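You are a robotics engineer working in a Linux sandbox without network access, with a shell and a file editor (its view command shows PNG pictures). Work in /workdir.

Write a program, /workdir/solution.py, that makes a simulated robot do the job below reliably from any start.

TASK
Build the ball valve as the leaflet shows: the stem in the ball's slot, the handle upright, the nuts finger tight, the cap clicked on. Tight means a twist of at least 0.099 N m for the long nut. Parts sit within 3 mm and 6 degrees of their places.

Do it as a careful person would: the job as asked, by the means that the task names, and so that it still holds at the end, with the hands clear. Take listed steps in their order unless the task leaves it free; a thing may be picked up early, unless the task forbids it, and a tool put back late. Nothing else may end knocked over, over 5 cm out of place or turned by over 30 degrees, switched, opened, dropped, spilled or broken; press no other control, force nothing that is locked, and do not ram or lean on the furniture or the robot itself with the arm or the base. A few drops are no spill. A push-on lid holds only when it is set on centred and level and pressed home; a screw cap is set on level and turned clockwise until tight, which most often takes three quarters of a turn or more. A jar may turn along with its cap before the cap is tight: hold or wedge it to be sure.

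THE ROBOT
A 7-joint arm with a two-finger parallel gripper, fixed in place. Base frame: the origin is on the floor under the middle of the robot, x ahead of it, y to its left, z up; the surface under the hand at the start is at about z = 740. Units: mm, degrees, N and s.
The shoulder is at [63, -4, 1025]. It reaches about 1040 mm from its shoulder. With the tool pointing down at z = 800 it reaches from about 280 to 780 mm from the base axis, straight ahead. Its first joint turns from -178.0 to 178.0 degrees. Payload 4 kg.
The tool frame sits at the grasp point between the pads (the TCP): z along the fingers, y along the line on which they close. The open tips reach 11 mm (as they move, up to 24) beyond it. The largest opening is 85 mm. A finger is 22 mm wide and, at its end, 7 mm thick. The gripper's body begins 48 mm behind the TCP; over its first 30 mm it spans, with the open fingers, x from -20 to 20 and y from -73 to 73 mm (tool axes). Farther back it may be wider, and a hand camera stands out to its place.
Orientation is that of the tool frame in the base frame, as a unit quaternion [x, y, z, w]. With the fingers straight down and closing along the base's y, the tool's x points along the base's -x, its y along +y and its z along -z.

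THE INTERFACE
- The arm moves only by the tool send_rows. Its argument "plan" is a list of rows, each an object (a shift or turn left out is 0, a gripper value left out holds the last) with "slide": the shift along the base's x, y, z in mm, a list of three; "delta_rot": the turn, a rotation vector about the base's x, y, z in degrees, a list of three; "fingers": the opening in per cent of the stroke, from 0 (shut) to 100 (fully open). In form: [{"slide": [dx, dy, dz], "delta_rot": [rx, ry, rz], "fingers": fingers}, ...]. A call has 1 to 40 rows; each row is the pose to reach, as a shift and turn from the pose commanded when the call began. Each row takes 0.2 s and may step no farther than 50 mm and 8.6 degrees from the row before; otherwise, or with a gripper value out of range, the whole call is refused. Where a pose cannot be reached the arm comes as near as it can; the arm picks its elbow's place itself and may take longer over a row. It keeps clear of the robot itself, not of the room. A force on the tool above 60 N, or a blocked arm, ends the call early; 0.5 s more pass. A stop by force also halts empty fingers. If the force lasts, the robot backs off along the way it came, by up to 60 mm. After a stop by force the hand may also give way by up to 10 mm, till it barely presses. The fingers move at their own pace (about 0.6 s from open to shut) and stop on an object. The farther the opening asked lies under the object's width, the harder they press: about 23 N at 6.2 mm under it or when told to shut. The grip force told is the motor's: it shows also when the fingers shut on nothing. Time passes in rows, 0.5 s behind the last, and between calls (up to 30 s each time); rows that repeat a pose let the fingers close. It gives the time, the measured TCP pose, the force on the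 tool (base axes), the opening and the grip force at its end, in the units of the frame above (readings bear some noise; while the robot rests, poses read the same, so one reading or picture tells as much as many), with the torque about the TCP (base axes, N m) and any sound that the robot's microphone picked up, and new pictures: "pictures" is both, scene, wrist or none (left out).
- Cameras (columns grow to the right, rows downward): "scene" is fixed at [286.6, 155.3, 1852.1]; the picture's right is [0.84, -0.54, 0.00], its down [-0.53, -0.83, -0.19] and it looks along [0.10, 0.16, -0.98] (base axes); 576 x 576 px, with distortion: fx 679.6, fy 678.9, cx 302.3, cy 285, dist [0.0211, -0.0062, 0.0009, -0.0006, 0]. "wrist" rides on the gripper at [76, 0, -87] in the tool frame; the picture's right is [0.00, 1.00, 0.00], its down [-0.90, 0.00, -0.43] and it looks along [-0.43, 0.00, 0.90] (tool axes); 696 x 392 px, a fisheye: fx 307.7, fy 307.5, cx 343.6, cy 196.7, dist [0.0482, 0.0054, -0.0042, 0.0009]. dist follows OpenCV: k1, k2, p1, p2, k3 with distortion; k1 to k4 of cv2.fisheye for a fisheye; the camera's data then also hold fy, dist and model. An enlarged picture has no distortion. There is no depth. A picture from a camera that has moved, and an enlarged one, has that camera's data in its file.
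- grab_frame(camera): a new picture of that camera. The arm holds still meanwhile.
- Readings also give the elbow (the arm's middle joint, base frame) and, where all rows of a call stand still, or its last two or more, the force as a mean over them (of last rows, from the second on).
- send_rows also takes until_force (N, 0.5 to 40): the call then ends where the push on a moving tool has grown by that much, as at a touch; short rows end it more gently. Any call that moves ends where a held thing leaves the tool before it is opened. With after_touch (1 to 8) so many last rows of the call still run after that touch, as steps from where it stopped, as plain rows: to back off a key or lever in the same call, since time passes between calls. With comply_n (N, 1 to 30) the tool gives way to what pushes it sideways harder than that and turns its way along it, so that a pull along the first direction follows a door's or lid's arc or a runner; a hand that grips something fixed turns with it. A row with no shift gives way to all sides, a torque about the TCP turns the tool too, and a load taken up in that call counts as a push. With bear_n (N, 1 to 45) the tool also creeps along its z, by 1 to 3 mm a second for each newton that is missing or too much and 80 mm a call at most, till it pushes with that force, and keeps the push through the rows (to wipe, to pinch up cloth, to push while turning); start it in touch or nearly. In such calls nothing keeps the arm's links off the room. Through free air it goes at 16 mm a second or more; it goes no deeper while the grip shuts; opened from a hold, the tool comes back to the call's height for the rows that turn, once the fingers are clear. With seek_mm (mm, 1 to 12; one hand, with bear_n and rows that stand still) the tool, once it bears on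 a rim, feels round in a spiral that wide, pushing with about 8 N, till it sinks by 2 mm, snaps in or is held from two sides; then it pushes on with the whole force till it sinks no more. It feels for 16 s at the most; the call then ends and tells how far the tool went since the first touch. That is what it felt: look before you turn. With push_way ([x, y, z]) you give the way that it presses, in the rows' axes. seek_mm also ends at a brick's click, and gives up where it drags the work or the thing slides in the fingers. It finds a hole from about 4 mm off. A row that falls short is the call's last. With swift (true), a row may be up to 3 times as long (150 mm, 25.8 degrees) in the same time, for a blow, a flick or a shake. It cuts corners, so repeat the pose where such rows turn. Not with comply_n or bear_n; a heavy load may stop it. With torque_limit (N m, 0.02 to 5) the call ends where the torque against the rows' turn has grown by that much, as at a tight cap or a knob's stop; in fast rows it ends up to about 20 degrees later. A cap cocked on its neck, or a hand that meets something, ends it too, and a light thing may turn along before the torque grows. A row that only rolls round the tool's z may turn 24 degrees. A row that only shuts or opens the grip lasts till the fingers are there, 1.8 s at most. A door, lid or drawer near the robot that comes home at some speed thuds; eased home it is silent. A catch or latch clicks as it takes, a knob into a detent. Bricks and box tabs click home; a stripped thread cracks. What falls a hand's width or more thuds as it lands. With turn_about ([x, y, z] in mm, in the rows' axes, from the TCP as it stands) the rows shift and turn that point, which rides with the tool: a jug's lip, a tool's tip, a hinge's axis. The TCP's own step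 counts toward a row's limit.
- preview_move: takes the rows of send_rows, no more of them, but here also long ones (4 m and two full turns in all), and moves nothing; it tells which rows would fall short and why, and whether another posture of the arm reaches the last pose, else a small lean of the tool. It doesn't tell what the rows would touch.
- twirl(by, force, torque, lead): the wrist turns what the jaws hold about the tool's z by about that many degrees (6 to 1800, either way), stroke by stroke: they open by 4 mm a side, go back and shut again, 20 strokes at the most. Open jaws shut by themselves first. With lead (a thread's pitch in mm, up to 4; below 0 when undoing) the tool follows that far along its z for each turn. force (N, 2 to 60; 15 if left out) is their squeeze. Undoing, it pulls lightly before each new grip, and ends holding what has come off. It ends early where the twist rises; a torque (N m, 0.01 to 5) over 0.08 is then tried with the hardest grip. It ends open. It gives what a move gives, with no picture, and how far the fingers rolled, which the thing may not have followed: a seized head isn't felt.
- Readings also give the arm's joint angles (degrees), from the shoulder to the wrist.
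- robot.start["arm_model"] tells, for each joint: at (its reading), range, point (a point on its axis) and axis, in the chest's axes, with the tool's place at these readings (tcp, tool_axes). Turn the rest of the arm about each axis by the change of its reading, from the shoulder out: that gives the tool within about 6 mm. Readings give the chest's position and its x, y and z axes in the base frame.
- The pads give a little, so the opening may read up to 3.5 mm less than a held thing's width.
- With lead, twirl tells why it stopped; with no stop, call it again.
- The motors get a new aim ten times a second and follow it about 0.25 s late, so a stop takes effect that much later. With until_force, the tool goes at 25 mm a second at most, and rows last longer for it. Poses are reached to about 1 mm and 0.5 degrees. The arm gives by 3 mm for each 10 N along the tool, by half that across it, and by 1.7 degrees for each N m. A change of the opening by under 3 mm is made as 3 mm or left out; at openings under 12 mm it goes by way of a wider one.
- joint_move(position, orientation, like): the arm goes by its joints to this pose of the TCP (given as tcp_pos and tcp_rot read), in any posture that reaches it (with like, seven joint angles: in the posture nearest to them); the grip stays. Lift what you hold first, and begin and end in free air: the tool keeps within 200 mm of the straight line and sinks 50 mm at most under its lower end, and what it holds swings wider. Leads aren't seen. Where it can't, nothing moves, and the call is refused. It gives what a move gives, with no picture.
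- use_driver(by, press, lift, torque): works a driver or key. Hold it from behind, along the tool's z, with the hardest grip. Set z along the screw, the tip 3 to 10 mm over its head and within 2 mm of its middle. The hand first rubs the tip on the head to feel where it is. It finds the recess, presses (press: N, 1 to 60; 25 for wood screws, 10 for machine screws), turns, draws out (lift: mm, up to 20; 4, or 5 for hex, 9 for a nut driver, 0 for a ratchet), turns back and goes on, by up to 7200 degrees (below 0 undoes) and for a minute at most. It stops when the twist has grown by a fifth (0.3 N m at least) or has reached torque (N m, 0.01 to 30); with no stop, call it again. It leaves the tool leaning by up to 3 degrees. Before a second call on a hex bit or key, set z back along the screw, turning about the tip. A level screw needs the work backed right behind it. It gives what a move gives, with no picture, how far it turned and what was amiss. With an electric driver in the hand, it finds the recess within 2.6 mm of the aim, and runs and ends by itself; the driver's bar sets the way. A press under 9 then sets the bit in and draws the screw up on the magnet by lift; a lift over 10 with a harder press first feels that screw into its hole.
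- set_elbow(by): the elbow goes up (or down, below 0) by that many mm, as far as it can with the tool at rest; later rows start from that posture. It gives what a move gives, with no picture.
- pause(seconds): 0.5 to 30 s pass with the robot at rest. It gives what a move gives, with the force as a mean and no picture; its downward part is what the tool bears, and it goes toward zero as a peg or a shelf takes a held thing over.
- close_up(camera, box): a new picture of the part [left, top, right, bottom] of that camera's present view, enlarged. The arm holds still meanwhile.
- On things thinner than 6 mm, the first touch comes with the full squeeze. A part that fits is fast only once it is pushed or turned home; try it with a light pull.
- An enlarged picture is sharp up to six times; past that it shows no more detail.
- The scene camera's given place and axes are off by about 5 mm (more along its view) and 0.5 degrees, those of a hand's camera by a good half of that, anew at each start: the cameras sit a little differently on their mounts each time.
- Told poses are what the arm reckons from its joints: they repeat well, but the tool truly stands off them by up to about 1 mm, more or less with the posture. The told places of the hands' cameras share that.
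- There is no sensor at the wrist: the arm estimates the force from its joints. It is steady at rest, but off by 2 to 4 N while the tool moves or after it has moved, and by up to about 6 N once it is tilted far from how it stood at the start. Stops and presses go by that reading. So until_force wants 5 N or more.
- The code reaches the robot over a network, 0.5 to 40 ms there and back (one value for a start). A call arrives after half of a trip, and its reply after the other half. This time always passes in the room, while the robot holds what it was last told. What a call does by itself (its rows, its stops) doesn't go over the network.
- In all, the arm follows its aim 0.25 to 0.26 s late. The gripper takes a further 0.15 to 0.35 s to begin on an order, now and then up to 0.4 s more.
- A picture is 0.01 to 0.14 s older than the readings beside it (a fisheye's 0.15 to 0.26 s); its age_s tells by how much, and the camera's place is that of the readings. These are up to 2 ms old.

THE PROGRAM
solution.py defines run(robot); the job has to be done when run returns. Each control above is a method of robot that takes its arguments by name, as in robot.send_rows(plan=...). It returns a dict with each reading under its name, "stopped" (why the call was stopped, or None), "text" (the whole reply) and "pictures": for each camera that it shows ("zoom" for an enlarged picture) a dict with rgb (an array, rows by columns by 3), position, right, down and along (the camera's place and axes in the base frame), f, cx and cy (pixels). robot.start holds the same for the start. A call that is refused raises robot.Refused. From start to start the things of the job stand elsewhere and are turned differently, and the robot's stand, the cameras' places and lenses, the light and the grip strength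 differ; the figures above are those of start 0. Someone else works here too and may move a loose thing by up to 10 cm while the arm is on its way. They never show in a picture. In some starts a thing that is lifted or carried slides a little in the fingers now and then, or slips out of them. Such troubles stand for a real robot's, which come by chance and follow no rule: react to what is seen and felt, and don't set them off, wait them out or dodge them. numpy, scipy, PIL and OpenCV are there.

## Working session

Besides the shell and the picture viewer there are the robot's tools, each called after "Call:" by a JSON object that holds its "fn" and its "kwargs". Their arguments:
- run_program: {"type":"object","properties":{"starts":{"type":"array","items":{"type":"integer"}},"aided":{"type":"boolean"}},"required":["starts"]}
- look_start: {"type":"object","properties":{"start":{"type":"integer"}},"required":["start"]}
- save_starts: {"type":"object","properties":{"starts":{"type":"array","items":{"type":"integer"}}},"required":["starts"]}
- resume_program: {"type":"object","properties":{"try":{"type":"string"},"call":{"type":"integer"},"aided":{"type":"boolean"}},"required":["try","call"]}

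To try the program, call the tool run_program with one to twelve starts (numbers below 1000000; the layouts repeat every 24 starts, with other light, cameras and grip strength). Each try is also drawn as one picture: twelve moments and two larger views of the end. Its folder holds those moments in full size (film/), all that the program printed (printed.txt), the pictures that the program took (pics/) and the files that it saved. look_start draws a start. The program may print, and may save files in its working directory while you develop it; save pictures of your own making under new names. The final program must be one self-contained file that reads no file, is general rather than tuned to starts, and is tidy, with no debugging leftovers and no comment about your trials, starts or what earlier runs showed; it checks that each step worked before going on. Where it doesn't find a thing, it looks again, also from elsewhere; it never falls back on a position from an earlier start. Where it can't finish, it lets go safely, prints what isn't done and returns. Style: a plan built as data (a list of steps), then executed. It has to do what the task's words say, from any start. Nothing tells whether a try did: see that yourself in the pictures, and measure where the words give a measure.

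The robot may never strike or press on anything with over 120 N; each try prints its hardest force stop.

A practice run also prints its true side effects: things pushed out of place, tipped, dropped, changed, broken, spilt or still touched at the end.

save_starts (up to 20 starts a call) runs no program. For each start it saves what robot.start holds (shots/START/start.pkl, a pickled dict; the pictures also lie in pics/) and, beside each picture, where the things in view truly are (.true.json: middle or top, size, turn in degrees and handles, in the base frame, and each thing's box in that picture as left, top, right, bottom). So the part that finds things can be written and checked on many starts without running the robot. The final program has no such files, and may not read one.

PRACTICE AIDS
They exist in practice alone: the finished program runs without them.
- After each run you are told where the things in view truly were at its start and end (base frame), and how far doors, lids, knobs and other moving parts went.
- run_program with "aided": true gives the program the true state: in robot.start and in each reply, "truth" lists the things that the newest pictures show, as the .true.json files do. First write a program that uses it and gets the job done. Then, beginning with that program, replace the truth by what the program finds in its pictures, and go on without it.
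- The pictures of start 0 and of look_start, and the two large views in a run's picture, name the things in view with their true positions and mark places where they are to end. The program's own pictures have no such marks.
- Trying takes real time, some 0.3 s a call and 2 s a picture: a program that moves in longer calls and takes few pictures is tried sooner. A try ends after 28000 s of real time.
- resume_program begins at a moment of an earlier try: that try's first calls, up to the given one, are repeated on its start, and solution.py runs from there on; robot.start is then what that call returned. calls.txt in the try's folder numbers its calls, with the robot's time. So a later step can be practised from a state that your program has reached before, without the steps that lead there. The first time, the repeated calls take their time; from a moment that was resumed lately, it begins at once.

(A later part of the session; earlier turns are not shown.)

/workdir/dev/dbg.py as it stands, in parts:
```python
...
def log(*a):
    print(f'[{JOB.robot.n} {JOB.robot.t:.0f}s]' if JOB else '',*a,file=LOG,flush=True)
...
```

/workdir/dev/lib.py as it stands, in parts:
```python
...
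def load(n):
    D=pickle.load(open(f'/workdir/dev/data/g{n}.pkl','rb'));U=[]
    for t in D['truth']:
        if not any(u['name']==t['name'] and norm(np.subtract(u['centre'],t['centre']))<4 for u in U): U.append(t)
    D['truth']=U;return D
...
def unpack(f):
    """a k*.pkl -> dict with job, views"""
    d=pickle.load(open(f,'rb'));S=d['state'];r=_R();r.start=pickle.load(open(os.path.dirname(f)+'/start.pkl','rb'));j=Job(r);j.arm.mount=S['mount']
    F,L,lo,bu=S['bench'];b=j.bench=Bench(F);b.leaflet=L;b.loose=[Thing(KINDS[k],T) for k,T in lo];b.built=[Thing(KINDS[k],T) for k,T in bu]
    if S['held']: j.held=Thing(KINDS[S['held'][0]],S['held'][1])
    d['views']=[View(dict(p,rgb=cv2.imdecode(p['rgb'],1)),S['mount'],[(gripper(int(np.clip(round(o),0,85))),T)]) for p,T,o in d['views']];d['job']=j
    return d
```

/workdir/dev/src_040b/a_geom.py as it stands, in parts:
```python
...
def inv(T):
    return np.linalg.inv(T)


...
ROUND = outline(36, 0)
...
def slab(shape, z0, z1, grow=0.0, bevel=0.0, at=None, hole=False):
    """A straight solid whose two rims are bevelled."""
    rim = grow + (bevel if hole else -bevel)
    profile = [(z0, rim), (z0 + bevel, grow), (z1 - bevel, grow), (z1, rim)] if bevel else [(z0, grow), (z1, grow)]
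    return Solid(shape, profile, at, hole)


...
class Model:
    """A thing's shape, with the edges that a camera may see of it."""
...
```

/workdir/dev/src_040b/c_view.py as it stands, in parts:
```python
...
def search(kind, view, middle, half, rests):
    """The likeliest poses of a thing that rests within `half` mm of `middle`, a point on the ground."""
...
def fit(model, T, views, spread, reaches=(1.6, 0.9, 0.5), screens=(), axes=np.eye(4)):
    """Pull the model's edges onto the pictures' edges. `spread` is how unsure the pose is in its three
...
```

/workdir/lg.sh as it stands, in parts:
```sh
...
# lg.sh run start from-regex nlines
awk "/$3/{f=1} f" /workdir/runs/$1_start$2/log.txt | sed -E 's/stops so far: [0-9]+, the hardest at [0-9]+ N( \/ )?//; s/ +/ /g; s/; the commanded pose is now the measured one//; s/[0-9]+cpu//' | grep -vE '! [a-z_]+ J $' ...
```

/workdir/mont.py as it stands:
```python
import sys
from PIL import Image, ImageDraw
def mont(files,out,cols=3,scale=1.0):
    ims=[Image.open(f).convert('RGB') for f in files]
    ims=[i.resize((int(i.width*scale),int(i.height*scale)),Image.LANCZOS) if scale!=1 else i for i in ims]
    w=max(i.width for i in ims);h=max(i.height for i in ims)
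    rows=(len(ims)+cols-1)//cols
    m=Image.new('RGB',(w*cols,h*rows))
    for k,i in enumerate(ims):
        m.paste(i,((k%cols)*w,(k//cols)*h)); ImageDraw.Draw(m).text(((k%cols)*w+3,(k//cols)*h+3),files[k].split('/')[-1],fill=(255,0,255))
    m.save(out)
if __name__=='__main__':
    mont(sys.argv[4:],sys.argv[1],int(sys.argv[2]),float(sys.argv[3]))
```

View /workdir/runs/041_start86/film.png

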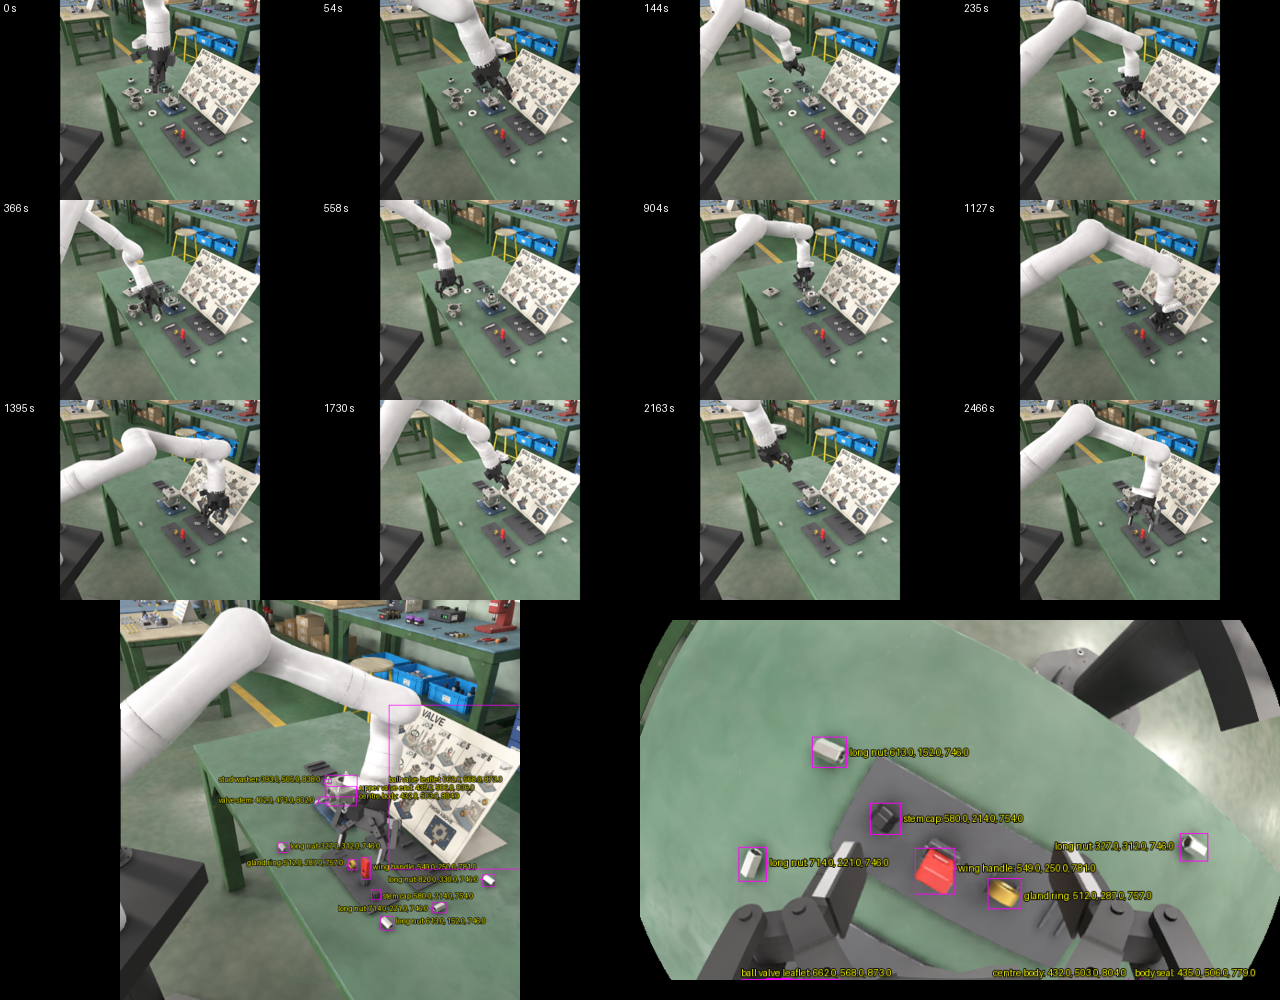

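```bash
cd /workdir; sed -n 262,330p runs/041_start86/log.txt | grep -vE "spot|plan_fit None" | sed -E 's/fits \[[^]]*\]//; s/ +/ /g; s/[0-9]+cpu//' | cut -c1-200; grep -m1 "survey" runs/041_start86/log.txt | cut -c1-400; grep "survey" runs/041_start86/log.txt | sed -E 's/.*(washer\[[^]]*\]).*/\1/' | tr '\n' ' '; grep FINAL runs/041_start86/log.txt
```

```text
[756 1199s] pick g4.4 0.8 moved [-0. -0. -0. -0. 0. -0.] op 18.0 carry [-0.24 0. -1.15] s132
[758 1204s] guarded end off [0.6 0.4 2.9] F [-0.57 -1.56 3.4 ] part [310.6 55.5 16.4]
[766 1217s] measure washer 0.66 [310.3 56.1 15. 0. -0.1 46.3] true-est [ 0.65 -0.26 0.46] tilt 0 yaw -60  s134
[766 1217s] plan_fit w17.4 s5 o27.4 pick yaw -174 tilt 0 roll 24 -> [-29. 29. 97.7] yaw -100 tilt -0 roll 69 
[776 1232s] pick g16.4 0.7 moved [-0.1 -0.6 -0. -0. -0. 0. ] op 18.0 carry [-0.06 0. -0.55] s135
[777 1235s] FUZZ drop washer 7 of 25 [190.6 46. 34.6]
[778 1236s] LOST washer [131.3 40.8 50.6]
[778 1236s] SETBACK the washer slipped out of the fingers
[778 1236s] == retry 9 washer 1
[794 1262s] measure washer 0.77 [250.7 58.4 12.3 -2.5 -33.6 7.6] true-est [ 1.49 -0.5 0.09] tilt 37 yaw -3  s140
[794 1262s] plan_fit w17.4 s3.5 o27.4 pick yaw -92 tilt 40 roll 84 -> [-29. 29. 97.7] yaw -119 tilt 6 roll 48 
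[804 1274s] pick SETBACK the fingers did not get hold of the washer [0.7] s141
[804 1274s] SETBACK the fingers did not get hold of the washer
[804 1274s] == retry 9 washer 1
[813 1291s] inspect washer None [0.16, 0.25, 0.2] coat [0.77 0.99] [ 0. 0. 0. 0. -0. 0.] true-est [226.79 -1.51 -90.39] tilt 0 yaw 15 s142
[819 1301s] measure washer 0.73 [250.4 57.7 11.8 -6.3 -29.8 41. ] true-est [ 1.17 -0.54 0.6 ] tilt 35 yaw -1  s144
[819 1301s] plan_fit w17.4 s3.5 o27.4 pick yaw 93 tilt -40 roll -91 -> [-29. 29. 97.7] yaw -148 tilt -10 roll 22 
[831 1321s] pick SETBACK the fingers did not get hold of the washer [0.8] s145
[831 1321s] SETBACK the fingers did not get hold of the washer
[831 1321s] == retry 9 washer 1
[837 1328s] measure washer 0.64 [250.1 59.9 12.1 -12.5 -28.4 46.8] true-est [ 0.7 -0.55 0.27] tilt 34 yaw 0  s147
[837 1328s] plan_fit w17.4 s3.5 o27.4 pick yaw 88 tilt -40 roll -96 -> [-29. 29. 97.7] yaw 61 tilt -10 roll -133 
[848 1344s] pick SETBACK the fingers did not get hold of the washer [0.77] s148
[848 1344s] SETBACK the fingers did not get hold of the washer
[848 1344s] == retry 9 washer 1
[854 1350s] measure washer 0.66 [240.2 18. 7. 0.1 -0.1 45.2] true-est [ 0. -0.35 0.34] tilt 0 yaw 14  s150
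[854 1350s] plan_aside w17.4 s1.1 o27.4 pick yaw 115 tilt 0 roll -52 -> [310. 55. 15.] yaw 75 tilt 0 roll -87 
[863 1378s] pick g2.7 0.75 moved [-0.6 0. -0. -0. 0. 0. ] op 17.5 carry [-1.4 0. 0.02] s151
[865 1382s] guarded end off [0.7 0.2 1.6] F [-0.64 -1.77 2.3 ] part [310.6 55.2 15.1]
[874 1396s] measure washer 0.6 [311. 55.9 15. 0. -0.1 45.6] true-est [ 0.58 -0.78 0.46] tilt 0 yaw -25  s153
[874 1396s] plan_fit w17.4 s5 o27.4 pick yaw 176 tilt 0 roll 13 -> [-29. 29. 97.7] yaw -110 tilt -0 roll 60 
[884 1412s] pick g17.5 0.74 moved [ 0.1 -0.3 -0. -0. 0. -0. ] op 18.0 carry [ 0.46 0. -1.26] s154
[887 1419s] line_up firm 0.65 [-0.4 0.7 -0. 0. -0. 0. ] slid 0.75 [ 2.4 0.9 -3.6 0.1 -1. -0. ] onto 0.64 [-0.2 0.2 -0. 0. ] op 18.0 s155
[888 1420s] SETBACK the washer has slid in the fingers
[891 1428s] guarded end off [ 0.1 -0.8 -0.5] F [ 0.21 -1.49 0.3 ] part [ 0.1 -150.8 10. ]
[893 1431s] == retry 9 washer 1
[900 1439s] measure washer 0.73 [ 2.7 -150.5 1. 0.1 -0.1 39.7] true-est [ 0.74 -0.92 -0.12] tilt 0 yaw 56  s157
[900 1439s] plan_aside w17.4 s1.1 o27.4 pick yaw -60 tilt 0 roll 109 -> [160. 55. 15.] yaw -75 tilt 0 roll 111 
[907 1464s] ! send_rows stopped in row 3: the held thing left the tool; the commanded pose is now the measured one J 
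[909 1466s] pick g4.5 0.8 moved [ 0.4 0.2 0. 0. -0. 0. ] op 18.0 carry [ 0.37 0. -0.34] s158
[911 1473s] guarded end off [-0.5 0.6 1.6] F [-0.5 -1.77 3. ] part [159.5 55.8 15.1]
[919 1482s] measure washer 0.64 [158.4 56.3 15. 0.1 -0.1 39.1] true-est [ 0.54 -1.29 0.31] tilt 0 yaw 43  s160
[919 1482s] plan_fit w17.4 s5 o27.4 pick yaw 179 tilt 0 roll 5 -> [-29. 29. 97.7] yaw -100 tilt -0 roll 69 
[929 1497s] pick g17.7 0.74 moved [-0. -0.8 -0. -0. 0. 0. ] op 16.8 carry [-0.31 0. -0.6 ] s161
[932 1503s] line_up firm 0.63 [ 0.6 0.5 0. 0. -0. 0. ] slid 0.73 [ 3.2 0.7 -3.2 -0. -0.7 0. ] onto 0.65 [-0.2 0.2 -0. 0. ] op 16.5 s162
[934 1506s] guarded STOP off [-0. 0.5 8.5] F [-2.47 -3.47 -0.11] part [-29.2 29.7 110.5]
[937 1508s] line_up firm 0.61 [ 0. 0.2 -0. -0. -0. -0. ] slid 0.71 [ 2.9 0.3 -3.6 -0. -0.9 0. ] onto 0.64 [-0.3 0.1 -0. 0. ] op 16.5 s163
[939 1512s] guarded end off [ 0.6 -0.3 0. ] F [ 0.43 -1.27 -0.9 ] part [-28.7 28.8 102. ]
[944 1518s] inspect washer True [0.68] coat [0.78 0.99] [-0. 0. 0.4 -0.5 1.5 0. ] true-est [ 0.43 -0.28 0.39] tilt 0 yaw 125 s164
[944 1518s] == 10 washer 2
[950 1527s] measure washer 0.77 [205. 36.7 9.2 -3.7 7.3 44.4] true-est [ 1.23 -0.69 0.1 ] tilt 11 yaw -64  s166
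[950 1527s] plan_fit w17.4 s3.5 o27.4 pick yaw 154 tilt 0 roll -16 -> [29. 29. 97.7] yaw -80 tilt -8 roll 98 
[960 1543s] pick g19.6 0.72 moved [ 0.1 0.2 0. -0. 0. 0. ] op 16.8 carry [-0.08 0. 0.38] s167
[963 1550s] line_up firm 0.62 [ 0.9 0.4 -0. -0. -0. -0. ] slid 0.73 [ 0.6 0.5 0.3 -0.1 -6.7 -0. ] onto 0.46 [-0.4 -0.2 -0. 0.1] op 16.8 s168
[965 1553s] guarded end off [ 0.3 -0.3 0.7] F [-0.07 0.21 2.2 ] part [ 29.1 28.5 103.1]
[38 57s] survey 43cpu body[-97, -167] end[-244, -147] seat[-206, -49] seat[12, -125] seal[-254, 60] seal[-176, 60] ball[-365, -98] stem[158, -103] handle[260, -99] ring[208, -100] washer[240, 17] washer[295, 44] washer[197, 28] washer[252, 58] nut[60, -213] nut[376, -124] nut[396, 148] nut[398, -4] cap[309, -103] leaflet [113.7 108.8   0.    0.   -0.   -1.5]
washer[252, 58] washer[41, 71] washer[58, -219] washer[308, -140] washer[128, -72] washer[292, -141] washer[41, 70] washer[128, -130] washer[128, -86] washer[39, 24] washer[304, -141] [1379 2465s]   FINAL body seal [ 1.1  0.5 86.1] yaw -45 tilt 0 [825.0, 828.0]
[1379 2465s]   FINAL body seal [ 0.5 -0.2 39.1] yaw 66 tilt 0 [778.0, 781.0]
[1379 2465s]   FINAL ball seat [ 0.5 -0.2 46.1] yaw -27 tilt 0 [780.0, 791.0]
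[1379 2465s]   FINAL ball seat [ 0.4 -0.2 80.1] yaw 90 tilt 180 [815.0, 826.0]
[1379 2465s]   FINAL slotted ball [ 0.5 -0.2 63.1] yaw 0 tilt 0 [787.0, 819.0]
[1379 2465s]   FINAL centre body [ 0.5 -4.5 64.1] yaw -1 tilt 0 [781.0, 827.0]
[1379 2465s]   FINAL upper valve end [ 0.4 -0.3 96.1] yaw -180 tilt 0 [822.0, 851.0]
[1379 2465s]   FINAL stud washer [42.1 30.2 98.2] yaw 146 tilt 0 [837.0, 839.0]
[1379 2465s]   FINAL stud washer [-28.6  28.7  98.1] yaw 125 tilt 0 [837.0, 839.0]
[1379 2465s]   FINAL stud washer [-28.6 -30.7  98. ] yaw 107 tilt 0 [837.0, 839.0]
[1379 2465s]   FINAL stud washer [28.7 28.  99.1] yaw 55 tilt 11 [836.0, 843.0]
[1379 2465s]   FINAL valve stem [  0.5 -46.9  62. ] yaw -1 tilt 90 [796.0, 808.0]
```

```bash
cd /workdir; sed -n 330,372p runs/041_start86/log.txt | grep -vE "spot|plan_fit None" | sed -E 's/fits \[[^]]*\]//; s/ +/ /g; s/[0-9]+cpu//' | cut -c1-200 | head -30; cd runs/041_start86; python3 ../../mont.py /tmp/a.png 4 0.5 s165.jpg s166.jpg s167.jpg s168.jpg s169.jpg s170.jpg s171.jpg s180.jpg
```

```text
[965 1553s] guarded end off [ 0.3 -0.3 0.7] F [-0.07 0.21 2.2 ] part [ 29.1 28.5 103.1]
[970 1560s] inspect washer True [0.58] coat [0.78 0.94] [-0. 0. 1.6 1.9 -1.5 0. ] true-est [-0.3 -0.97 1.45] tilt 11 yaw 55 s169
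[970 1560s] == 11 washer 3
[976 1571s] measure washer 0.74 [251. 60.2 12.5 -1.8 -34.7 4.8] true-est [ 1.22 -0.92 -0.11] tilt 38 yaw 0  s171
[976 1571s] plan_fit w17.4 s3.5 o27.4 pick yaw -94 tilt 40 roll 82 -> [-29. -29. 97.7] yaw -59 tilt 5 roll 107 
[986 1584s] pick SETBACK the fingers did not get hold of the washer [0.72] s172
[986 1584s] SETBACK the fingers did not get hold of the washer
[986 1584s] == retry 11 washer 3
[992 1594s] measure washer 0.69 [246.8 55.8 7. 0.1 -0.1 44.4] true-est [ 1.23 -0.75 0.4 ] tilt 0 yaw 31  s174
[992 1594s] plan_aside w17.4 s1.1 o27.4 pick yaw -86 tilt 0 roll 107 -> [260. 55. 15.] yaw -105 tilt 0 roll 88 
[1001 1620s] pick g4.8 0.78 moved [ 0.5 0.3 0. 0. -0. -0. ] op 18.0 carry [0.06 0. 0.19] s175
[1003 1624s] guarded end off [-0.4 -0.4 1.3] F [ 0.35 -1.35 2.6 ] part [259.5 54.6 14.8]
[1011 1635s] measure washer 0.63 [259.1 55.4 15. 0.1 -0.1 40. ] true-est [ 0.88 -1.06 0.41] tilt 0 yaw 12  s177
[1011 1635s] plan_fit w17.4 s5 o27.4 pick yaw 180 tilt 0 roll 14 -> [-29. -29. 97.7] yaw -80 tilt -0 roll 88 
[1021 1651s] pick g17.0 0.72 moved [-0.1 -0.8 -0. -0. -0. -0. ] op 17.5 carry [ 0. 0. -0.91] s178
[1024 1660s] line_up firm 0.65 [-0.2 0.6 -0. 0. -0. 0. ] slid 0.72 [ 2. 0.7 -2.5 0.1 -2. -0. ] onto 0.68 [-0.2 -0.1 -0. -0. ] op 17.5 s179
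[1026 1664s] guarded end off [ 0.3 -0.2 -0.1] F [ 1.84 -1.84 2.8 ] part [-28.9 -29.3 101.9]
[1031 1670s] inspect washer True [0.68] coat [0.78 0.99] [-0. -0. 1.1 -0.7 0.4 -0. ] true-est [ 0.45 -1.67 0.31] tilt 0 yaw 107 s180
[1031 1670s] == 12 washer 4
[1055 1699s] survey  handle[271, -100] ring[209, -100] washer[41, 71] nut[376, -124] nut[396, 148] nut[60, -214] nut[398, -4] cap[309, -103] leaflet [113.7 108.8 0. 0. -0. -1.5]
[1064 1741s] SETBACK no washer was found
[1064 1741s] == retry 12 washer 4
[1088 1769s] survey  handle[258, -93] ring[209, -100] washer[58, -219] nut[398, -5] nut[376, -124] nut[228, -141] nut[419, -138] cap[309, -104] leaflet [113.7 108.8 0. 0. -0. -1.5]
[1095 1811s] measure washer 0.22 [ 62.8 -205.7 5.5 84.5 -80.7 60.9] true-est [-91.39 175.04 92.48] tilt 0 yaw 107  s185
```

View /tmp/a.png

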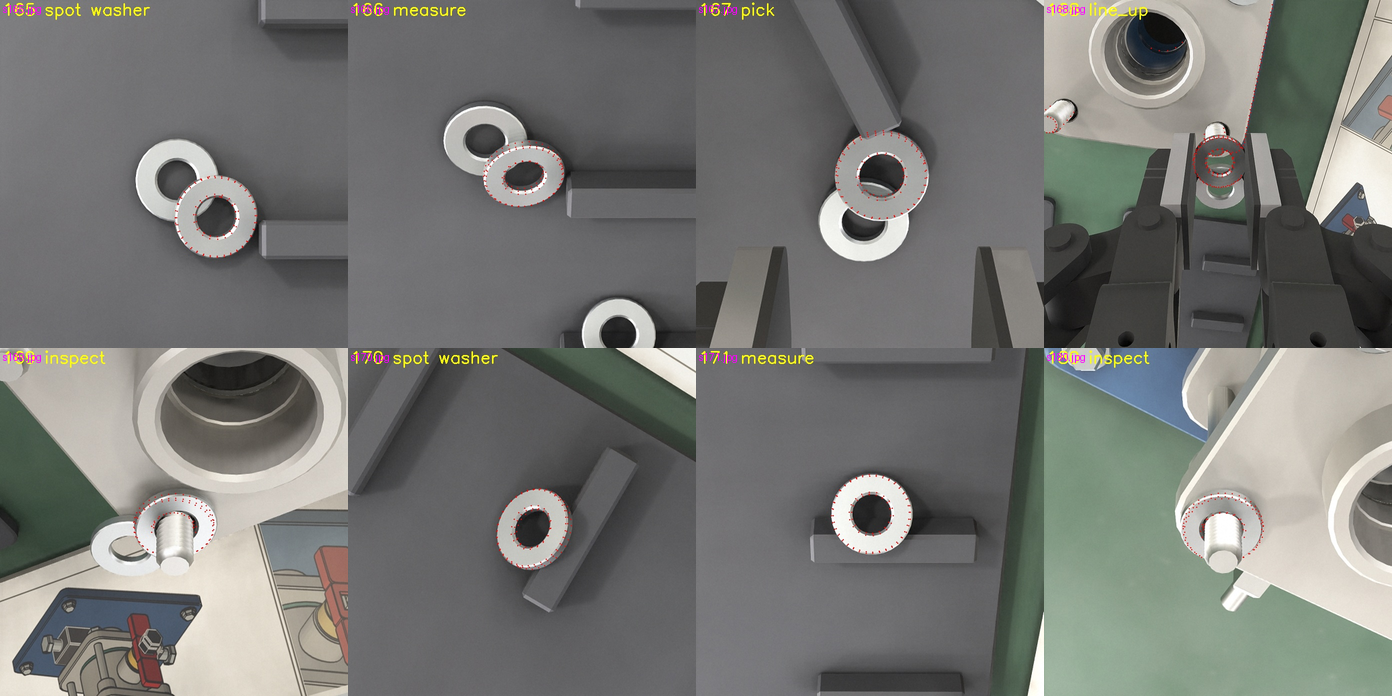

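```bash
cd /workdir; for d in runs/03[0-9]_* runs/041_start{74,78,80,83}; do [ -f $d/printed.txt ] && x=$(grep -E "slipped|slid" $d/printed.txt | sed -E 's/.*: the //; s/ out of the fingers//; s/ in the fingers//' | tr '\n' ',') ; last=$(grep -E "^\[.*== [0-9]+" $d/log.txt 2>/dev/null | tail -1 | sed -E 's/.*== ([0-9]+).*/\1/'); first=$(grep -m1 -E "^\[.*== [0-9]+" $d/log.txt 2>/dev/null | sed -E 's/.*== ([0-9]+).*/\1/'); echo "$(basename $d) [$first-$last] $x"; done | cut -c1-170 | head -70
```

```text
030_start58 [-] 
031_start58 [-] 
032_start58 [-] 
033_start58 [-] 
034_start58 [-] 
035_start58 [25-28] 
036_start58 [25-28] 
037_start58 [-] 
038_start58 [-] 
039_start73 [0-29] ball slipped,stem slipped,seal slipped,
039_start74 [0-15] 
039_start76 [0-29] washer has slid,
039_start77 [0-29] 
039_start78 [0-8] end slipped,
039_start80 [0-4] body slipped,
039_start81 [0-29] nut slipped,handle slipped,
039_start83 [0-7] seal slipped,seal slipped,seal slipped,
041_start74 [0-29] seal has slid,
041_start78 [0-29] seal slipped,seal has slid,
041_start80 [0-29] seat slipped,
041_start83 [0-29] seal slipped,washer has slid,
```

```bash
cd /workdir; sed -n 100,135p runs/041_start87/log.txt | sed -E 's/fits \[[^]]*\]//; s/ +/ /g; s/[0-9]+cpu//' | cut -c1-200 | head -24; grep FINAL runs/041_start87/log.txt; echo; sed -n 64,100p runs/041_start84/log.txt | sed -E 's/fits \[[^]]*\]//; s/ +/ /g' | cut -c1-200 | head -36; ls runs/041_start87/s0[34]*.jpg | tr '\n' ' '
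```

```text
[295 476s] spot body [0.65]  s050
[298 482s] measure body 0.63 [ -99.8 -84.7 21.8 -0. 0. -145.8] true-est [-3.36 2.85 1.05] tilt 0 yaw -146  s051
[298 482s] plan_fit w59.6 s2 o69.6 pick yaw -146 tilt 0 roll 18 -> [-0. 0. 62.8] yaw 0 tilt -0 roll 176 
[308 497s] pick g34.9 0.67 moved [-0.4 0.4 0. 0. 0. -0. ] op 58.8 carry [-0.3 0. -1.31] s052
[309 501s] FUZZ drop body 15 of 26 [-47.7 -39.9 143.5]
[310 502s] LOST body [-26.5 -22.2 143.5]
[310 502s] SETBACK the body slipped out of the fingers
[310 502s] == retry 4 centre body
[313 505s] spot body [0.18]  s053
[316 541s] spot body [0.35]  s054
[320 576s] spot body [0.33]  s055
[323 610s] measure body 0.08 [ 4. 24.9 78.7 -60.2 -60.8 -73.9] true-est [-36.45 -61.47 -25.83] tilt 37 yaw -58  s056
[335 640s] inspect body None [0.15, 0.12, 0.14] coat [0.87 0.69] [ 0. 0. 0. 0. -0. 0.] true-est [-32.43 -36.57 -9.97] tilt 37 yaw -58 s057
[360 673s] spot body [0.38]  
[360 673s] spot end [0.71]  
[360 673s] spot seat [0.91]  
[360 673s] spot seal [0.9]  
[360 673s] spot stem [0.59]  
[360 673s] spot handle [0.51]  
[360 673s] spot ring [0.75]  
[360 673s] spot washer [0.89, 0.88, 0.88, 0.87]  
[360 673s] spot nut [0.77, 0.76, 0.74, 0.65]  
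[360 673s] spot cap [0.55]  
[360 673s] survey  body[-29, -34] end[-270, -170] seat[-249, -70] seal[-257, 55] stem[158, -105] handle[260, -100] ring[209, -100] washer[210, 34] washer[276, 49] washer[265, 15] washer[159, 65] nut[-
[415 1042s]   FINAL body seal [-0.6 -0.5 38.8] yaw -39 tilt 0 [778.0, 781.0]
[415 1042s]   FINAL ball seat [-0.6 -0.5 44.8] yaw -136 tilt 0 [780.0, 791.0]
[415 1042s]   FINAL slotted ball [10.   3.  66.8] yaw -166 tilt 166 [786.0, 827.0]
[415 1042s]   FINAL centre body [-32.4 -36.6  52.8] yaw -58 tilt 37 [743.0, 843.0]

[191 315s] measure body 0.62 [-103.8 -92.7 21.8 0. 0. 74.6] true-est [ 5.25 -1.16 1.41] tilt 0 yaw 75 1cpu s028
[191 315s] plan_fit w59.6 s2 o69.6 pick yaw -105 tilt 0 roll 45 -> [ 0. 0. 62.8] yaw -180 tilt 0 roll -13 0cpu
[201 329s] pick g23.7 0.64 moved [-0.2 -0.3 0. 0. 0. -0. ] op 58.8 carry [ 0.19 0. -0.54] s029
[202 331s] FUZZ drop body 4 of 16 [-93.5 -83.7 117.5]
[203 332s] LOST body [-62. -55.8 143.9]
[203 332s] SETBACK the body slipped out of the fingers
[203 332s] == retry 4 centre body
[206 337s] spot body [0.15] 30cpu s030
[209 373s] spot body [0.32] 36cpu s031
[212 409s] spot body [0.31] 34cpu s032
[216 446s] measure body 0.06 [ -7.5 26.2 73. -60.4 -60.7 -74.1] true-est [-135.91 -252.16 -49.82] tilt 180 yaw -91 2cpu s033
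[240 476s] spot body [0.38] 339cpu 
[240 476s] spot end [0.57] 6cpu 
[240 476s] spot seat [0.78] 9cpu 
[240 476s] spot seal [0.92] 1cpu 
[240 476s] spot stem [0.45] 7cpu 
[240 476s] spot handle [0.53] 5cpu 
[240 476s] spot ring [0.69] 9cpu 
[240 476s] spot washer [0.82, 0.79, 0.79, 0.79] 2cpu 
[240 476s] spot nut [0.7, 0.62, 0.59, 0.58] 12cpu 
[240 476s] spot cap [0.37] 19cpu 
[240 476s] survey 410cpu body[172, 208] end[58, -207] seat[-272, -16] seal[-258, 59] stem[158, -105] handle[263, -100] ring[210, -100] washer[276, 32] washer[224, 67] washer[158, 53] washer[216, 16] n
[243 510s] spot body [] 35cpu s034
[246 543s] spot body [0.07] 40cpu s035
[246 543s] SETBACK no body was found
[246 543s] == retry 4 centre body
[258 600s] inspect body None [0.15, 0.13, 0.12] coat [0.86 0.56] [ 0. 0. 0. 0. 0. -0.] true-est [-143.36 -225.94 -39.58] tilt 180 yaw -91 s036
[279 629s] ! set_elbow out of reach, approached as far as the arm can: row 1 J [-78, -20, -49, 120, -41, 64, 75]
[285 638s] spot body [0.56] 23cpu 
[285 638s] spot end [0.63] 5cpu 
[285 638s] spot seat [0.78] 9cpu 
[285 638s] spot seal [0.94] 1cpu 
[285 638s] spot stem [0.43] 7cpu 
[285 638s] spot handle [0.51] 5cpu 
[285 638s] spot ring [0.58] 9cpu 
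[285 638s] spot washer [0.8, 0.77, 0.76, 0.76] 2cpu 
runs/041_start87/s030.jpg runs/041_start87/s031.jpg runs/041_start87/s032.jpg runs/041_start87/s033.jpg runs/041_start87/s034.jpg runs/041_start87/s035.jpg runs/041_start87/s036.jpg runs/041_start87/s037.jpg runs/041_start87/s038.jpg runs/041_start87/s039.jpg runs/041_start87/s040.jpg runs/041_start87/s041.jpg runs/041_start87/s042.jpg runs/041_start87/s043.jpg runs/041_start87/s044.jpg runs/041_start87/s045.jpg runs/041_start87/s046.jpg runs/041_start87/s047.jpg runs/041_start87/s048.jpg runs/041_start87/s049.jpg 
```

```bash
cd /workdir; cat > /tmp/lu.py <<'E'
import re,glob,collections,numpy as np
R=collections.defaultdict(list)
for f in sorted(glob.glob('runs/039*/log.txt')+glob.glob('runs/04*/log.txt')):
    step=None
    for l in open(f):
        m=re.search(r'== (?:retry )?(\d+) (.*)',l)
        if m: step=re.sub(r' \d','',m.group(2))
        m=re.search(r'line_up firm ([\d.]+) \[(.*?)\] slid ([\d.]+) \[(.*?)\]',l)
        if m: R[step].append((float(m.group(3))-float(m.group(1)),float(m.group(1)),np.array(m.group(2).split(),float),np.array(m.group(4).split(),float),f[5:16]))
np.set_printoptions(precision=1,suppress=True)
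for k,v in R.items():
    d=np.array([x[0] for x in v]);print(k,len(v),'diff med %.2f'%np.median(d),'firm med %.2f'%np.median([x[1] for x in v]),'slid-firm med',np.median([x[3]-x[2] for x in v],0))
    for x in sorted(v,key=lambda x:-x[0])[:7]:
        if x[0]>0.075: print('     %.2f firm %.2f'%x[:2],x[2][:3],x[3],x[4])
E
python3 /tmp/lu.py | head -80; sed -n 1,40p dev/lib.py | cut -c1-200
```

```text
lower seal 48 diff med 0.04 firm med 0.79 slid-firm med [-0.2  0.   0.1  0.  -0.3  0. ]
     0.21 firm 0.69 [ 0.1 -0.5 -0. ] [ 0.4 -0.5 -0.8  0.9 -0.5 -0. ] 039_start76
     0.18 firm 0.58 [ 1.2 -0.2 -0. ] [ 1.  -0.4 -0.9  2.1 -2.5  0. ] 041_start80
     0.17 firm 0.44 [1.4 0.  0. ] [ 2.1  0.1 -3.1  1.8 -3.4 -0. ] 041_start74
     0.14 firm 0.59 [ 1.8 -0.1 -0. ] [ 1.7 -0.2 -0.3 -1.2 -1.   0.1] 039_start74
     0.12 firm 0.71 [1.8 0.4 0. ] [ 1.3  0.9  1.4 -0.2 -0.   0. ] 039_start80
     0.11 firm 0.70 [ 1.6 -0.1 -0. ] [ 1.6 -0.1 -0.  -1.  -0.5  0. ] 039_start73
     0.11 firm 0.69 [ 0.4 -0.8 -0. ] [ 0.2 -0.9 -0.   0.9 -0.7 -0. ] 040_start64
lower seat, cup up 48 diff med 0.01 firm med 0.79 slid-firm med [ 0.2  0.  -0.2  0.  -0.2  0. ]
     0.16 firm 0.71 [ 0.3  0.3 -0. ] [ 1.1  0.4 -1.2 -0.  -0.1 -0. ] 039_start76
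     0.11 firm 0.78 [-0.5 -0.2 -0. ] [ 0.1 -0.2 -1.  -0.  -0.  -0. ] 039_start73
     0.11 firm 0.64 [ 0.6 -0.9  0. ] [-0.  -1.1  1.  -0.1 -0.3  0. ] 039_start80
     0.11 firm 0.68 [-0.2 -0.1  0. ] [-0.9 -0.1  1.   0.  -0.1  0. ] 040_start69
     0.10 firm 0.76 [-0.2  0.2 -0. ] [ 0.3  0.2 -0.9  0.  -0.2 -0. ] 040_start64
ball, slot to the front 46 diff med 0.10 firm med 0.58 slid-firm med [ 0.5  0.1 -0.4 -0.1 -0.1  0.1]
     0.23 firm 0.56 [-0.6  0.6  0. ] [ 1.1  1.2 -2.7 -0.  -0.3  0. ] 041_start87
     0.21 firm 0.59 [-0.4  0.1  0. ] [ 0.6  0.1 -2.3 -0.1 -0.4  0. ] 039_start81
     0.21 firm 0.54 [-0.2  0.2 -0. ] [ 1.2  0.3 -1.7 -0.1 -0.3  0.1] 039_start77
     0.20 firm 0.53 [-0.1 -0.3 -0. ] [ 1.4 -0.4 -1.8  0.  -0.2  0.1] 040_start64
     0.18 firm 0.52 [-0. -0.  0.] [ 0.6  0.2 -1.9 -0.1 -0.2  0. ] 041_start84
     0.17 firm 0.62 [-0.7  0.5 -0. ] [ 0.7  0.7 -3.   0.1 -2.   0.1] 039_start73
     0.16 firm 0.58 [-0.8 -0.1 -0. ] [ 0.2  0.  -1.3 -0.1 -0.5  0.1] 040_start60
centre body 42 diff med 0.04 firm med 0.58 slid-firm med [0.  0.  0.  0.  0.1 0. ]
     0.17 firm 0.47 [-0.4 -0.  -0. ] [ 0.1 -0.  -1.  -0.1 -0.  -0. ] 040_start64
     0.14 firm 0.47 [ 1.4 -0.5  0. ] [ 1.2 -0.5  0.4  0.   0.  -0.7] 041_start74
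     0.13 firm 0.51 [0.3 0.6 0. ] [-0.1  0.8  0.6 -0.2 -0.   0. ] 040_start71
     0.13 firm 0.48 [-0.5 -0.  -0. ] [ 0.1 -0.1 -0.8 -0.1  0.1  0.1] 041_start84
     0.12 firm 0.51 [-0.3 -0.  -0. ] [ 0.1 -0.  -0.8  0.  -0.1 -0.1] 039_start73
     0.12 firm 0.52 [-0.  -0.1 -0. ] [ 0.5 -0.1 -0.6  0.   0.1 -0. ] 040_start71
     0.11 firm 0.55 [-0.8  0.1  0. ] [-1.2  0.1  0.7 -0.1 -0.1  0.1] 041_start80
stem 69 diff med 0.10 firm med 0.62 slid-firm med [-0.4  0.   0.2 -0.1 -1.6  0.1]
     0.30 firm 0.45 [-0.3  0.2 -0. ] [-1.1  0.2  1.1  0.1 -7.7 -0.2] 040_start62
     0.21 firm 0.55 [1.5 0.6 0. ] [ 1.1  0.3 -0.7 -0.2 -3.7  1. ] 040_start62
     0.20 firm 0.48 [-1.   0.1 -0. ] [-0.2  0.2 -0.2 -0.5  3.2  0.7] 041_start85
     0.19 firm 0.57 [1. 0. 0.] [ 0.5 -0.1  0.  -0.2 -2.8  0.5] 040_start62
     0.18 firm 0.59 [1.1 0.2 0. ] [ 0.2  0.1  0.3 -0.  -3.2  0.4] 040_start62
     0.18 firm 0.58 [0.9 0.  0. ] [-0.1  0.  -0.   0.1 -5.4 -0.2] 040_start62
     0.18 firm 0.56 [1.4 0.5 0. ] [ 0.4  0.5 -0.  -0.5 -4.6  0.3] 040_start62
upper seat, cup down 40 diff med -0.31 firm med 0.76 slid-firm med [  1.6  -0.1   0.6   0.  -12.8   0. ]
upper seal 35 diff med 0.03 firm med 0.79 slid-firm med [-0.1  0.   0.2  0.1 -0.2  0. ]
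     0.51 firm 0.26 [ 0.3 -0.3  0. ] [ -1.8   0.4  -0.4  -0.6 -20.   -0.1] 041_start78
     0.17 firm 0.60 [2.2 0.5 0. ] [ 1.6  0.6  2.4 -2.   1.5 -0. ] 039_start81
     0.11 firm 0.69 [ 0.3  1.1 -0. ] [-0.2  1.6  0.9 -0.2 -0.4 -0. ] 041_start85
     0.10 firm 0.69 [-0.4 -0.4  0. ] [-1.1 -0.9  1.4  0.1 -0.5 -0. ] 041_start80
     0.08 firm 0.71 [-0.4 -0.5  0. ] [-0.9 -0.9  1.1  0.5 -0.5  0. ] 041_start83
upper end 32 diff med 0.04 firm med 0.58 slid-firm med [ 0.   0.  -0.1  0.   0.1  0. ]
     0.29 firm 0.35 [1.2 0.1 0. ] [0.3 0.8 3.1 0.2 0.1 0.1] 041_start80
     0.26 firm 0.38 [ 1.5 -0.1  0. ] [ 0.5 -0.8  3.3  0.3 -0.  -0.1] 041_start86
     0.12 firm 0.55 [ 0.   0.1 -0. ] [ 0.4  0.1 -0.9  0.   0.   0. ] 041_start80
     0.11 firm 0.48 [ 0.4 -0.4  0. ] [-0.1 -0.6  1.1 -0.1  0.1  0.1] 041_start74
     0.10 firm 0.58 [-0.9  0.4  0. ] [-1.2  0.5  1.  -0.1  0.3 -0. ] 039_start77
     0.10 firm 0.51 [ 0.1 -0.1 -0. ] [ 0.5 -0.3 -0.8  0.4  0.3  0.1] 041_start83
     0.08 firm 0.56 [-0.3  0.1 -0. ] [ 0.   0.2 -0.8  0.   0.2 -0.1] 039_start73
washer 53 diff med 0.07 firm med 0.66 slid-firm med [ 1.3  0.  -1.2  0.  -2.   0. ]
     0.34 firm 0.49 [ 0.1 -0.  -0. ] [  2.5  -0.1  -4.   -0.  -11.7  -0. ] 039_start76
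     0.28 firm 0.42 [ 0.3 -0.  -0. ] [  3.6   0.   -5.9  -0.1 -14.5  -0. ] 041_start83
     0.22 firm 0.55 [-1.3 -1.  -0. ] [ 0.  -1.7 -1.2  0.1 -3.8  0. ] 039_start73
     0.21 firm 0.58 [-1.2 -0.9 -0. ] [ 1.  -1.3 -2.5  0.  -1.7  0. ] 039_start81
     0.19 firm 0.42 [-0.8 -0.2 -0. ] [-1.2 -0.1  0.6 -0.6  9.4  0. ] 039_start73
     0.15 firm 0.64 [-0.3  0.5 -0. ] [ 1.2  0.9 -1.5 -0.1 -3.1 -0. ] 039_start77
     0.15 firm 0.60 [-1.2  0.8 -0. ] [ 0.3  1.3 -1.8 -0.1 -1.2 -0. ] 039_start81
nut 34 diff med 0.04 firm med 0.72 slid-firm med [-0.7  0.   1.2 -0.2  0.5  0. ]
     0.15 firm 0.63 [-0.3  1.1  0. ] [-1.9  1.4  2.4  0.4  0.5  0. ] 041_start78
     0.11 firm 0.63 [0.7 0.5 0. ] [-1.1  0.7  2.8  0.4  0.5 -0. ] 041_start74
     0.10 firm 0.59 [-0.5 -0.9  0. ] [-2.2 -0.9  2.5 -0.2  1.  -0.1] 041_start74
     0.08 firm 0.68 [-0.4 -0.7  0. ] [-1.9 -1.   2.3 -0.1  1.  -0.1] 039_start81
     0.08 firm 0.67 [-0.3 -0.6  0. ] [-1.8 -0.6  2.3 -0.3  0.9 -0. ] 041_start78
     0.08 firm 0.66 [-0.1 -0.4  0. ] [-2.  -0.5  3.  -0.2  1.1  0. ] 041_start78
gland ring 16 diff med 0.01 firm med 0.81 slid-firm med [-0.2  0.   0.3  0.   0.2 -0.1]
     0.42 firm 0.42 [1.4 0.1 0. ] [-0.9  0.1  3.9 -0.  -3.  -0.2] 039_start73
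     0.26 firm 0.57 [-3.   0.6 -0. ] [-1.7  0.7 -2.  -0.   1.7 -0.1] 041_start78
handle 17 diff med 0.06 firm med 0.64 slid-firm med [-0.2  0.   0.2  0.1  0.2  0. ]
     0.25 firm 0.37 [ 0.3  0.1 -0. ] [ 0.1  0.5  0.2  4.   0.3 -0.4] 039_start76
     0.14 firm 0.53 [-0.3 -0.7  0. ] [-2.  -1.   2.3 -0.5  0.9 -0. ] 039_start81
     0.14 firm 0.56 [-0.3 -0.  -0. ] [-0.4  0.2  0.1  1.6  0.3  0. ] 039_start76
     0.13 firm 0.56 [0.3 0.6 0. ] [-1.6  0.6  2.1  0.2  0.6  0.1] 041_start80
     0.12 firm 0.57 [-0.5  0.9 -0. ] [ 0.1  1.2 -0.6  0.6  0.  -0.1] 041_start83
     0.11 firm 0.58 [-0.4  0.5 -0. ] [-0.5  0.8  0.1  0.6  0.   0. ] 041_start78
     0.08 firm 0.61 [-1.8 -0.6 -0. ] [-2.5 -1.   0.8 -0.5  0.3 -0. ] 039_start77
cap, clicked on 8 diff med 0.02 firm med 0.77 slid-firm med [-0.2  0.   0.2  0.1  0.1  0. ]
import glob,pickle,os
_src=''.join(open(f).read() for f in sorted(glob.glob('/workdir/dev/src/*.py')))
exec(compile(_src,'/tmp/_all.py','exec'));open('/tmp/_all.py','w').write(_src)
np.set_printoptions(precision=2,suppress=True,linewidth=200)
from PIL import Image
def draw(view,items,screens=(),up=1):
    im=np.clip(view.rgb,0,255).astype(np.uint8).copy()
    if up!=1: im=cv2.resize(im,None,fx=up,fy=up,interpolation=cv2.INTER_CUBIC)
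    for m,T in items:
        P,uv,n,w=view.trace(m,T,screens)
        for (u,v),ww in zip((uv+.5)*up-.5,w): cv2.circle(im,(int(u*16),int(v*16)),14,(255,0,0) if ww>.55 else (255,0,255),-1,cv2.LINE_AA,4)
    return im
def grid(ims,out='/tmp/a.png',cols=3,s=1):
    ims=[cv2.resize(i,None,fx=s,fy=s,interpolation=cv2.INTER_AREA) if s!=1 else i for i in ims]
    h=max(i.shape[0] for i in ims);w=max(i.shape[1] for i in ims);rows=(len(ims)+cols-1)//cols
    m=np.zeros((h*rows,w*cols,3),np.uint8)
    for k,i in enumerate(ims): m[k//cols*h:k//cols*h+i.shape[0],k%cols*w:k%cols*w+i.shape[1]]=i
    Image.fromarray(m).save(out)
def T6(x): return shift(*x[:3])@turn(*x[3:])
def load(n):
    D=pickle.load(open(f'/workdir/dev/data/g{n}.pkl','rb'));U=[]
    for t in D['truth']:
        if not any(u['name']==t['name'] and norm(np.subtract(u['centre'],t['centre']))<4 for u in U): U.append(t)
    D['truth']=U;return D
class _R: pass
def unpack(f):
    """a k*.pkl -> dict with job, views"""
    d=pickle.load(open(f,'rb'));S=d['state'];r=_R();r.start=pickle.load(open(os.path.dirname(f)+'/start.pkl','rb'));j=Job(r);j.arm.mount=S['mount']
    F,L,lo,bu=S['bench'];b=j.bench=Bench(F);b.leaflet=L;b.loose=[Thing(KINDS[k],T) for k,T in lo];b.built=[Thing(KINDS[k],T) for k,T in bu]
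    if S['held']: j.held=Thing(KINDS[S['held'][0]],S['held'][1])
    d['views']=[View(dict(p,rgb=cv2.imdecode(p['rgb'],1)),S['mount'],[(gripper(int(np.clip(round(o),0,85))),T)]) for p,T,o in d['views']];d['job']=j
    return d
```

```bash
cd /workdir/dev; cat > /tmp/w.py <<'E'
from lib import *
import collections
S=collections.defaultdict(list)
for n in range(0,24,3):
    for t in load(n)['truth']:
        if t['name'] in('stud washer','long nut','slotted ball') and abs(t['tilt'])<1 or t['name']=='long nut': S[t['name']].append(tuple(t['size']))
for k,v in S.items(): print(k,collections.Counter(v).most_common(4))
def W(ro,ri,h,b=0.3,bi=0.5): return Model([slab(ROUND,-h/2,h/2,ro,b),slab(ROUND,-h/2,h/2,ri,bi,hole=True)],0.7)
D=[d for d in map(unpack,[f for s in (78,80,84,85) for f in sorted(glob.glob(f'../runs/041_start{s}/k*_measure.pkl')) if pickle.load(open(f,'rb'))['kind']=='washer'][::3])]
D=[d for d in D if abs(d['pose'][2,2])>0.999]
print(len(D))
for m in [(8.7,4.35,2),(8.85,4.35,2),(9,4.35,2),(8.85,4.5,2),(9,4.5,2),(8.7,4.35,2.5),(8.85,4.4,2.5),(8.7,4.35,2,0.05,0.05),(8.85,4.4,2,0.1,0.5),(8.85,4.4,2,0.5,0.5)]:
    M=W(*m);r=[]
    for d in D:
        T,a=fit(M,d['pose'],d['views'],(3,3,3,.01,.01,.01),(1.6,.9,.5));r.append((a,(T-d['pose'])[2,3]))
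    print(m,np.mean(r,0),np.median(r,0))
E
PYTHONPATH=.:$PYTHONPATH python3 /tmp/w.py 2>&1 | tail -20
```

```text
slotted ball [((41.0, 41.0, 32.0), 8)]
stud washer [((17.0, 17.0, 2.0), 30)]
long nut [((13.0, 15.0, 24.0), 16)]
26
(8.7, 4.35, 2) [0.73 0.68] [0.74 0.65]
(8.85, 4.35, 2) [0.77 0.39] [0.79 0.42]
(9, 4.35, 2) [0.81 0.16] [0.84 0.13]
(8.85, 4.5, 2) [0.75 0.46] [0.75 0.48]
(9, 4.5, 2) [0.78 0.21] [0.79 0.16]
(8.7, 4.35, 2.5) [0.72 0.23] [0.71 0.28]
(8.85, 4.4, 2.5) [0.79 0.02] [ 0.8  -0.01]
(8.7, 4.35, 2, 0.05, 0.05) [0.76 0.16] [0.76 0.26]
(8.85, 4.4, 2, 0.1, 0.5) [0.8  0.15] [0.83 0.13]
(8.85, 4.4, 2, 0.5, 0.5) [0.73 0.64] [0.75 0.66]
```

```bash
cd /workdir/dev; cat > /tmp/w.py <<'E'
from lib import *
def W(ro,ri,h,b=0.3,bi=0.5): return Model([slab(ROUND,-h/2,h/2,ro,b),slab(ROUND,-h/2,h/2,ri,bi,hole=True)],0.7)
D=[d for d in map(unpack,[f for s in (78,80,84,85) for f in sorted(glob.glob(f'../runs/041_start{s}/k*_measure.pkl')) if pickle.load(open(f,'rb'))['kind']=='washer'][::3])]
D=[d for d in D if abs(d['pose'][2,2])>0.999]
def L(kind): return [unpack(f) for f in sorted(glob.glob('../runs/041_start*/k*_line_up.pkl')+glob.glob('../runs/039_start*/k*_line_up.pkl')) if pickle.load(open(f,'rb'))['state']['held'][0]==kind]
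E=L('washer')[::2];print(len(D),len(E))
def lu(M,E):
    r=[]
    for d in E:
        f,s=(fit(M,d['start'],d['views'],sp,re,(),d['tool']) for sp,re in (((1, 0.3, 0.02, 0.05, 0.05, 0.05), (2, 1, 0.5)), ((4, 1, 4, 1, 8, 1), (7, 4, 2, 1, 0.5))))
        r.append((f[1],s[1]-f[1],(inv(d['tool'])@(s[0]-f[0]))[2,3]))
    return np.median(r,0),np.std(r,0)
for m in [(8.7,4.35,2),(9,4.35,2),(8.75,4.35,2,0,.5),(8.85,4.35,2,0,.5),(8.85,4.25,2,0,.5),(8.75,4.25,2,0,.6),(8.85,4.35,2,0,.3),(8.85,4.35,2,0,.7),(8.75,4.25,2.3,0,.5)]:
    M=W(*m);r=[]
    for d in D:
        T,a=fit(M,d['pose'],d['views'],(3,3,3,.01,.01,.01),(1.6,.9,.5));r.append((a,(T-d['pose'])[2,3]))
    print(m,np.median(r,0),*lu(M,E))
E
PYTHONPATH=.:$PYTHONPATH python3 /tmp/w.py 2>&1 | tail -20
```

```text
26 27
(8.7, 4.35, 2) [0.74 0.65] [ 0.68  0.06 -0.94] [0.05 0.05 1.6 ]
(9, 4.35, 2) [0.84 0.13] [0.74 0.02 0.55] [0.03 0.04 1.3 ]
(8.75, 4.35, 2, 0, 0.5) [0.81 0.19] [0.72 0.04 0.13] [0.04 0.04 1.86]
(8.85, 4.35, 2, 0, 0.5) [0.85 0.02] [0.76 0.02 0.65] [0.04 0.04 1.63]
(8.85, 4.25, 2, 0, 0.5) [0.84 0.06] [0.75 0.01 0.13] [0.04 0.05 1.5 ]
(8.75, 4.25, 2, 0, 0.6) [0.8  0.26] [ 0.72  0.05 -0.35] [0.04 0.04 1.66]
(8.85, 4.35, 2, 0, 0.3) [ 0.84 -0.05] [0.76 0.02 0.36] [0.04 0.05 1.  ]
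(8.85, 4.35, 2, 0, 0.7) [0.82 0.09] [0.71 0.02 1.41] [0.04 0.04 1.83]
(8.75, 4.25, 2.3, 0, 0.5) [0.82 0.07] [ 0.77  0.03 -0.37] [0.04 0.06 1.51]
```

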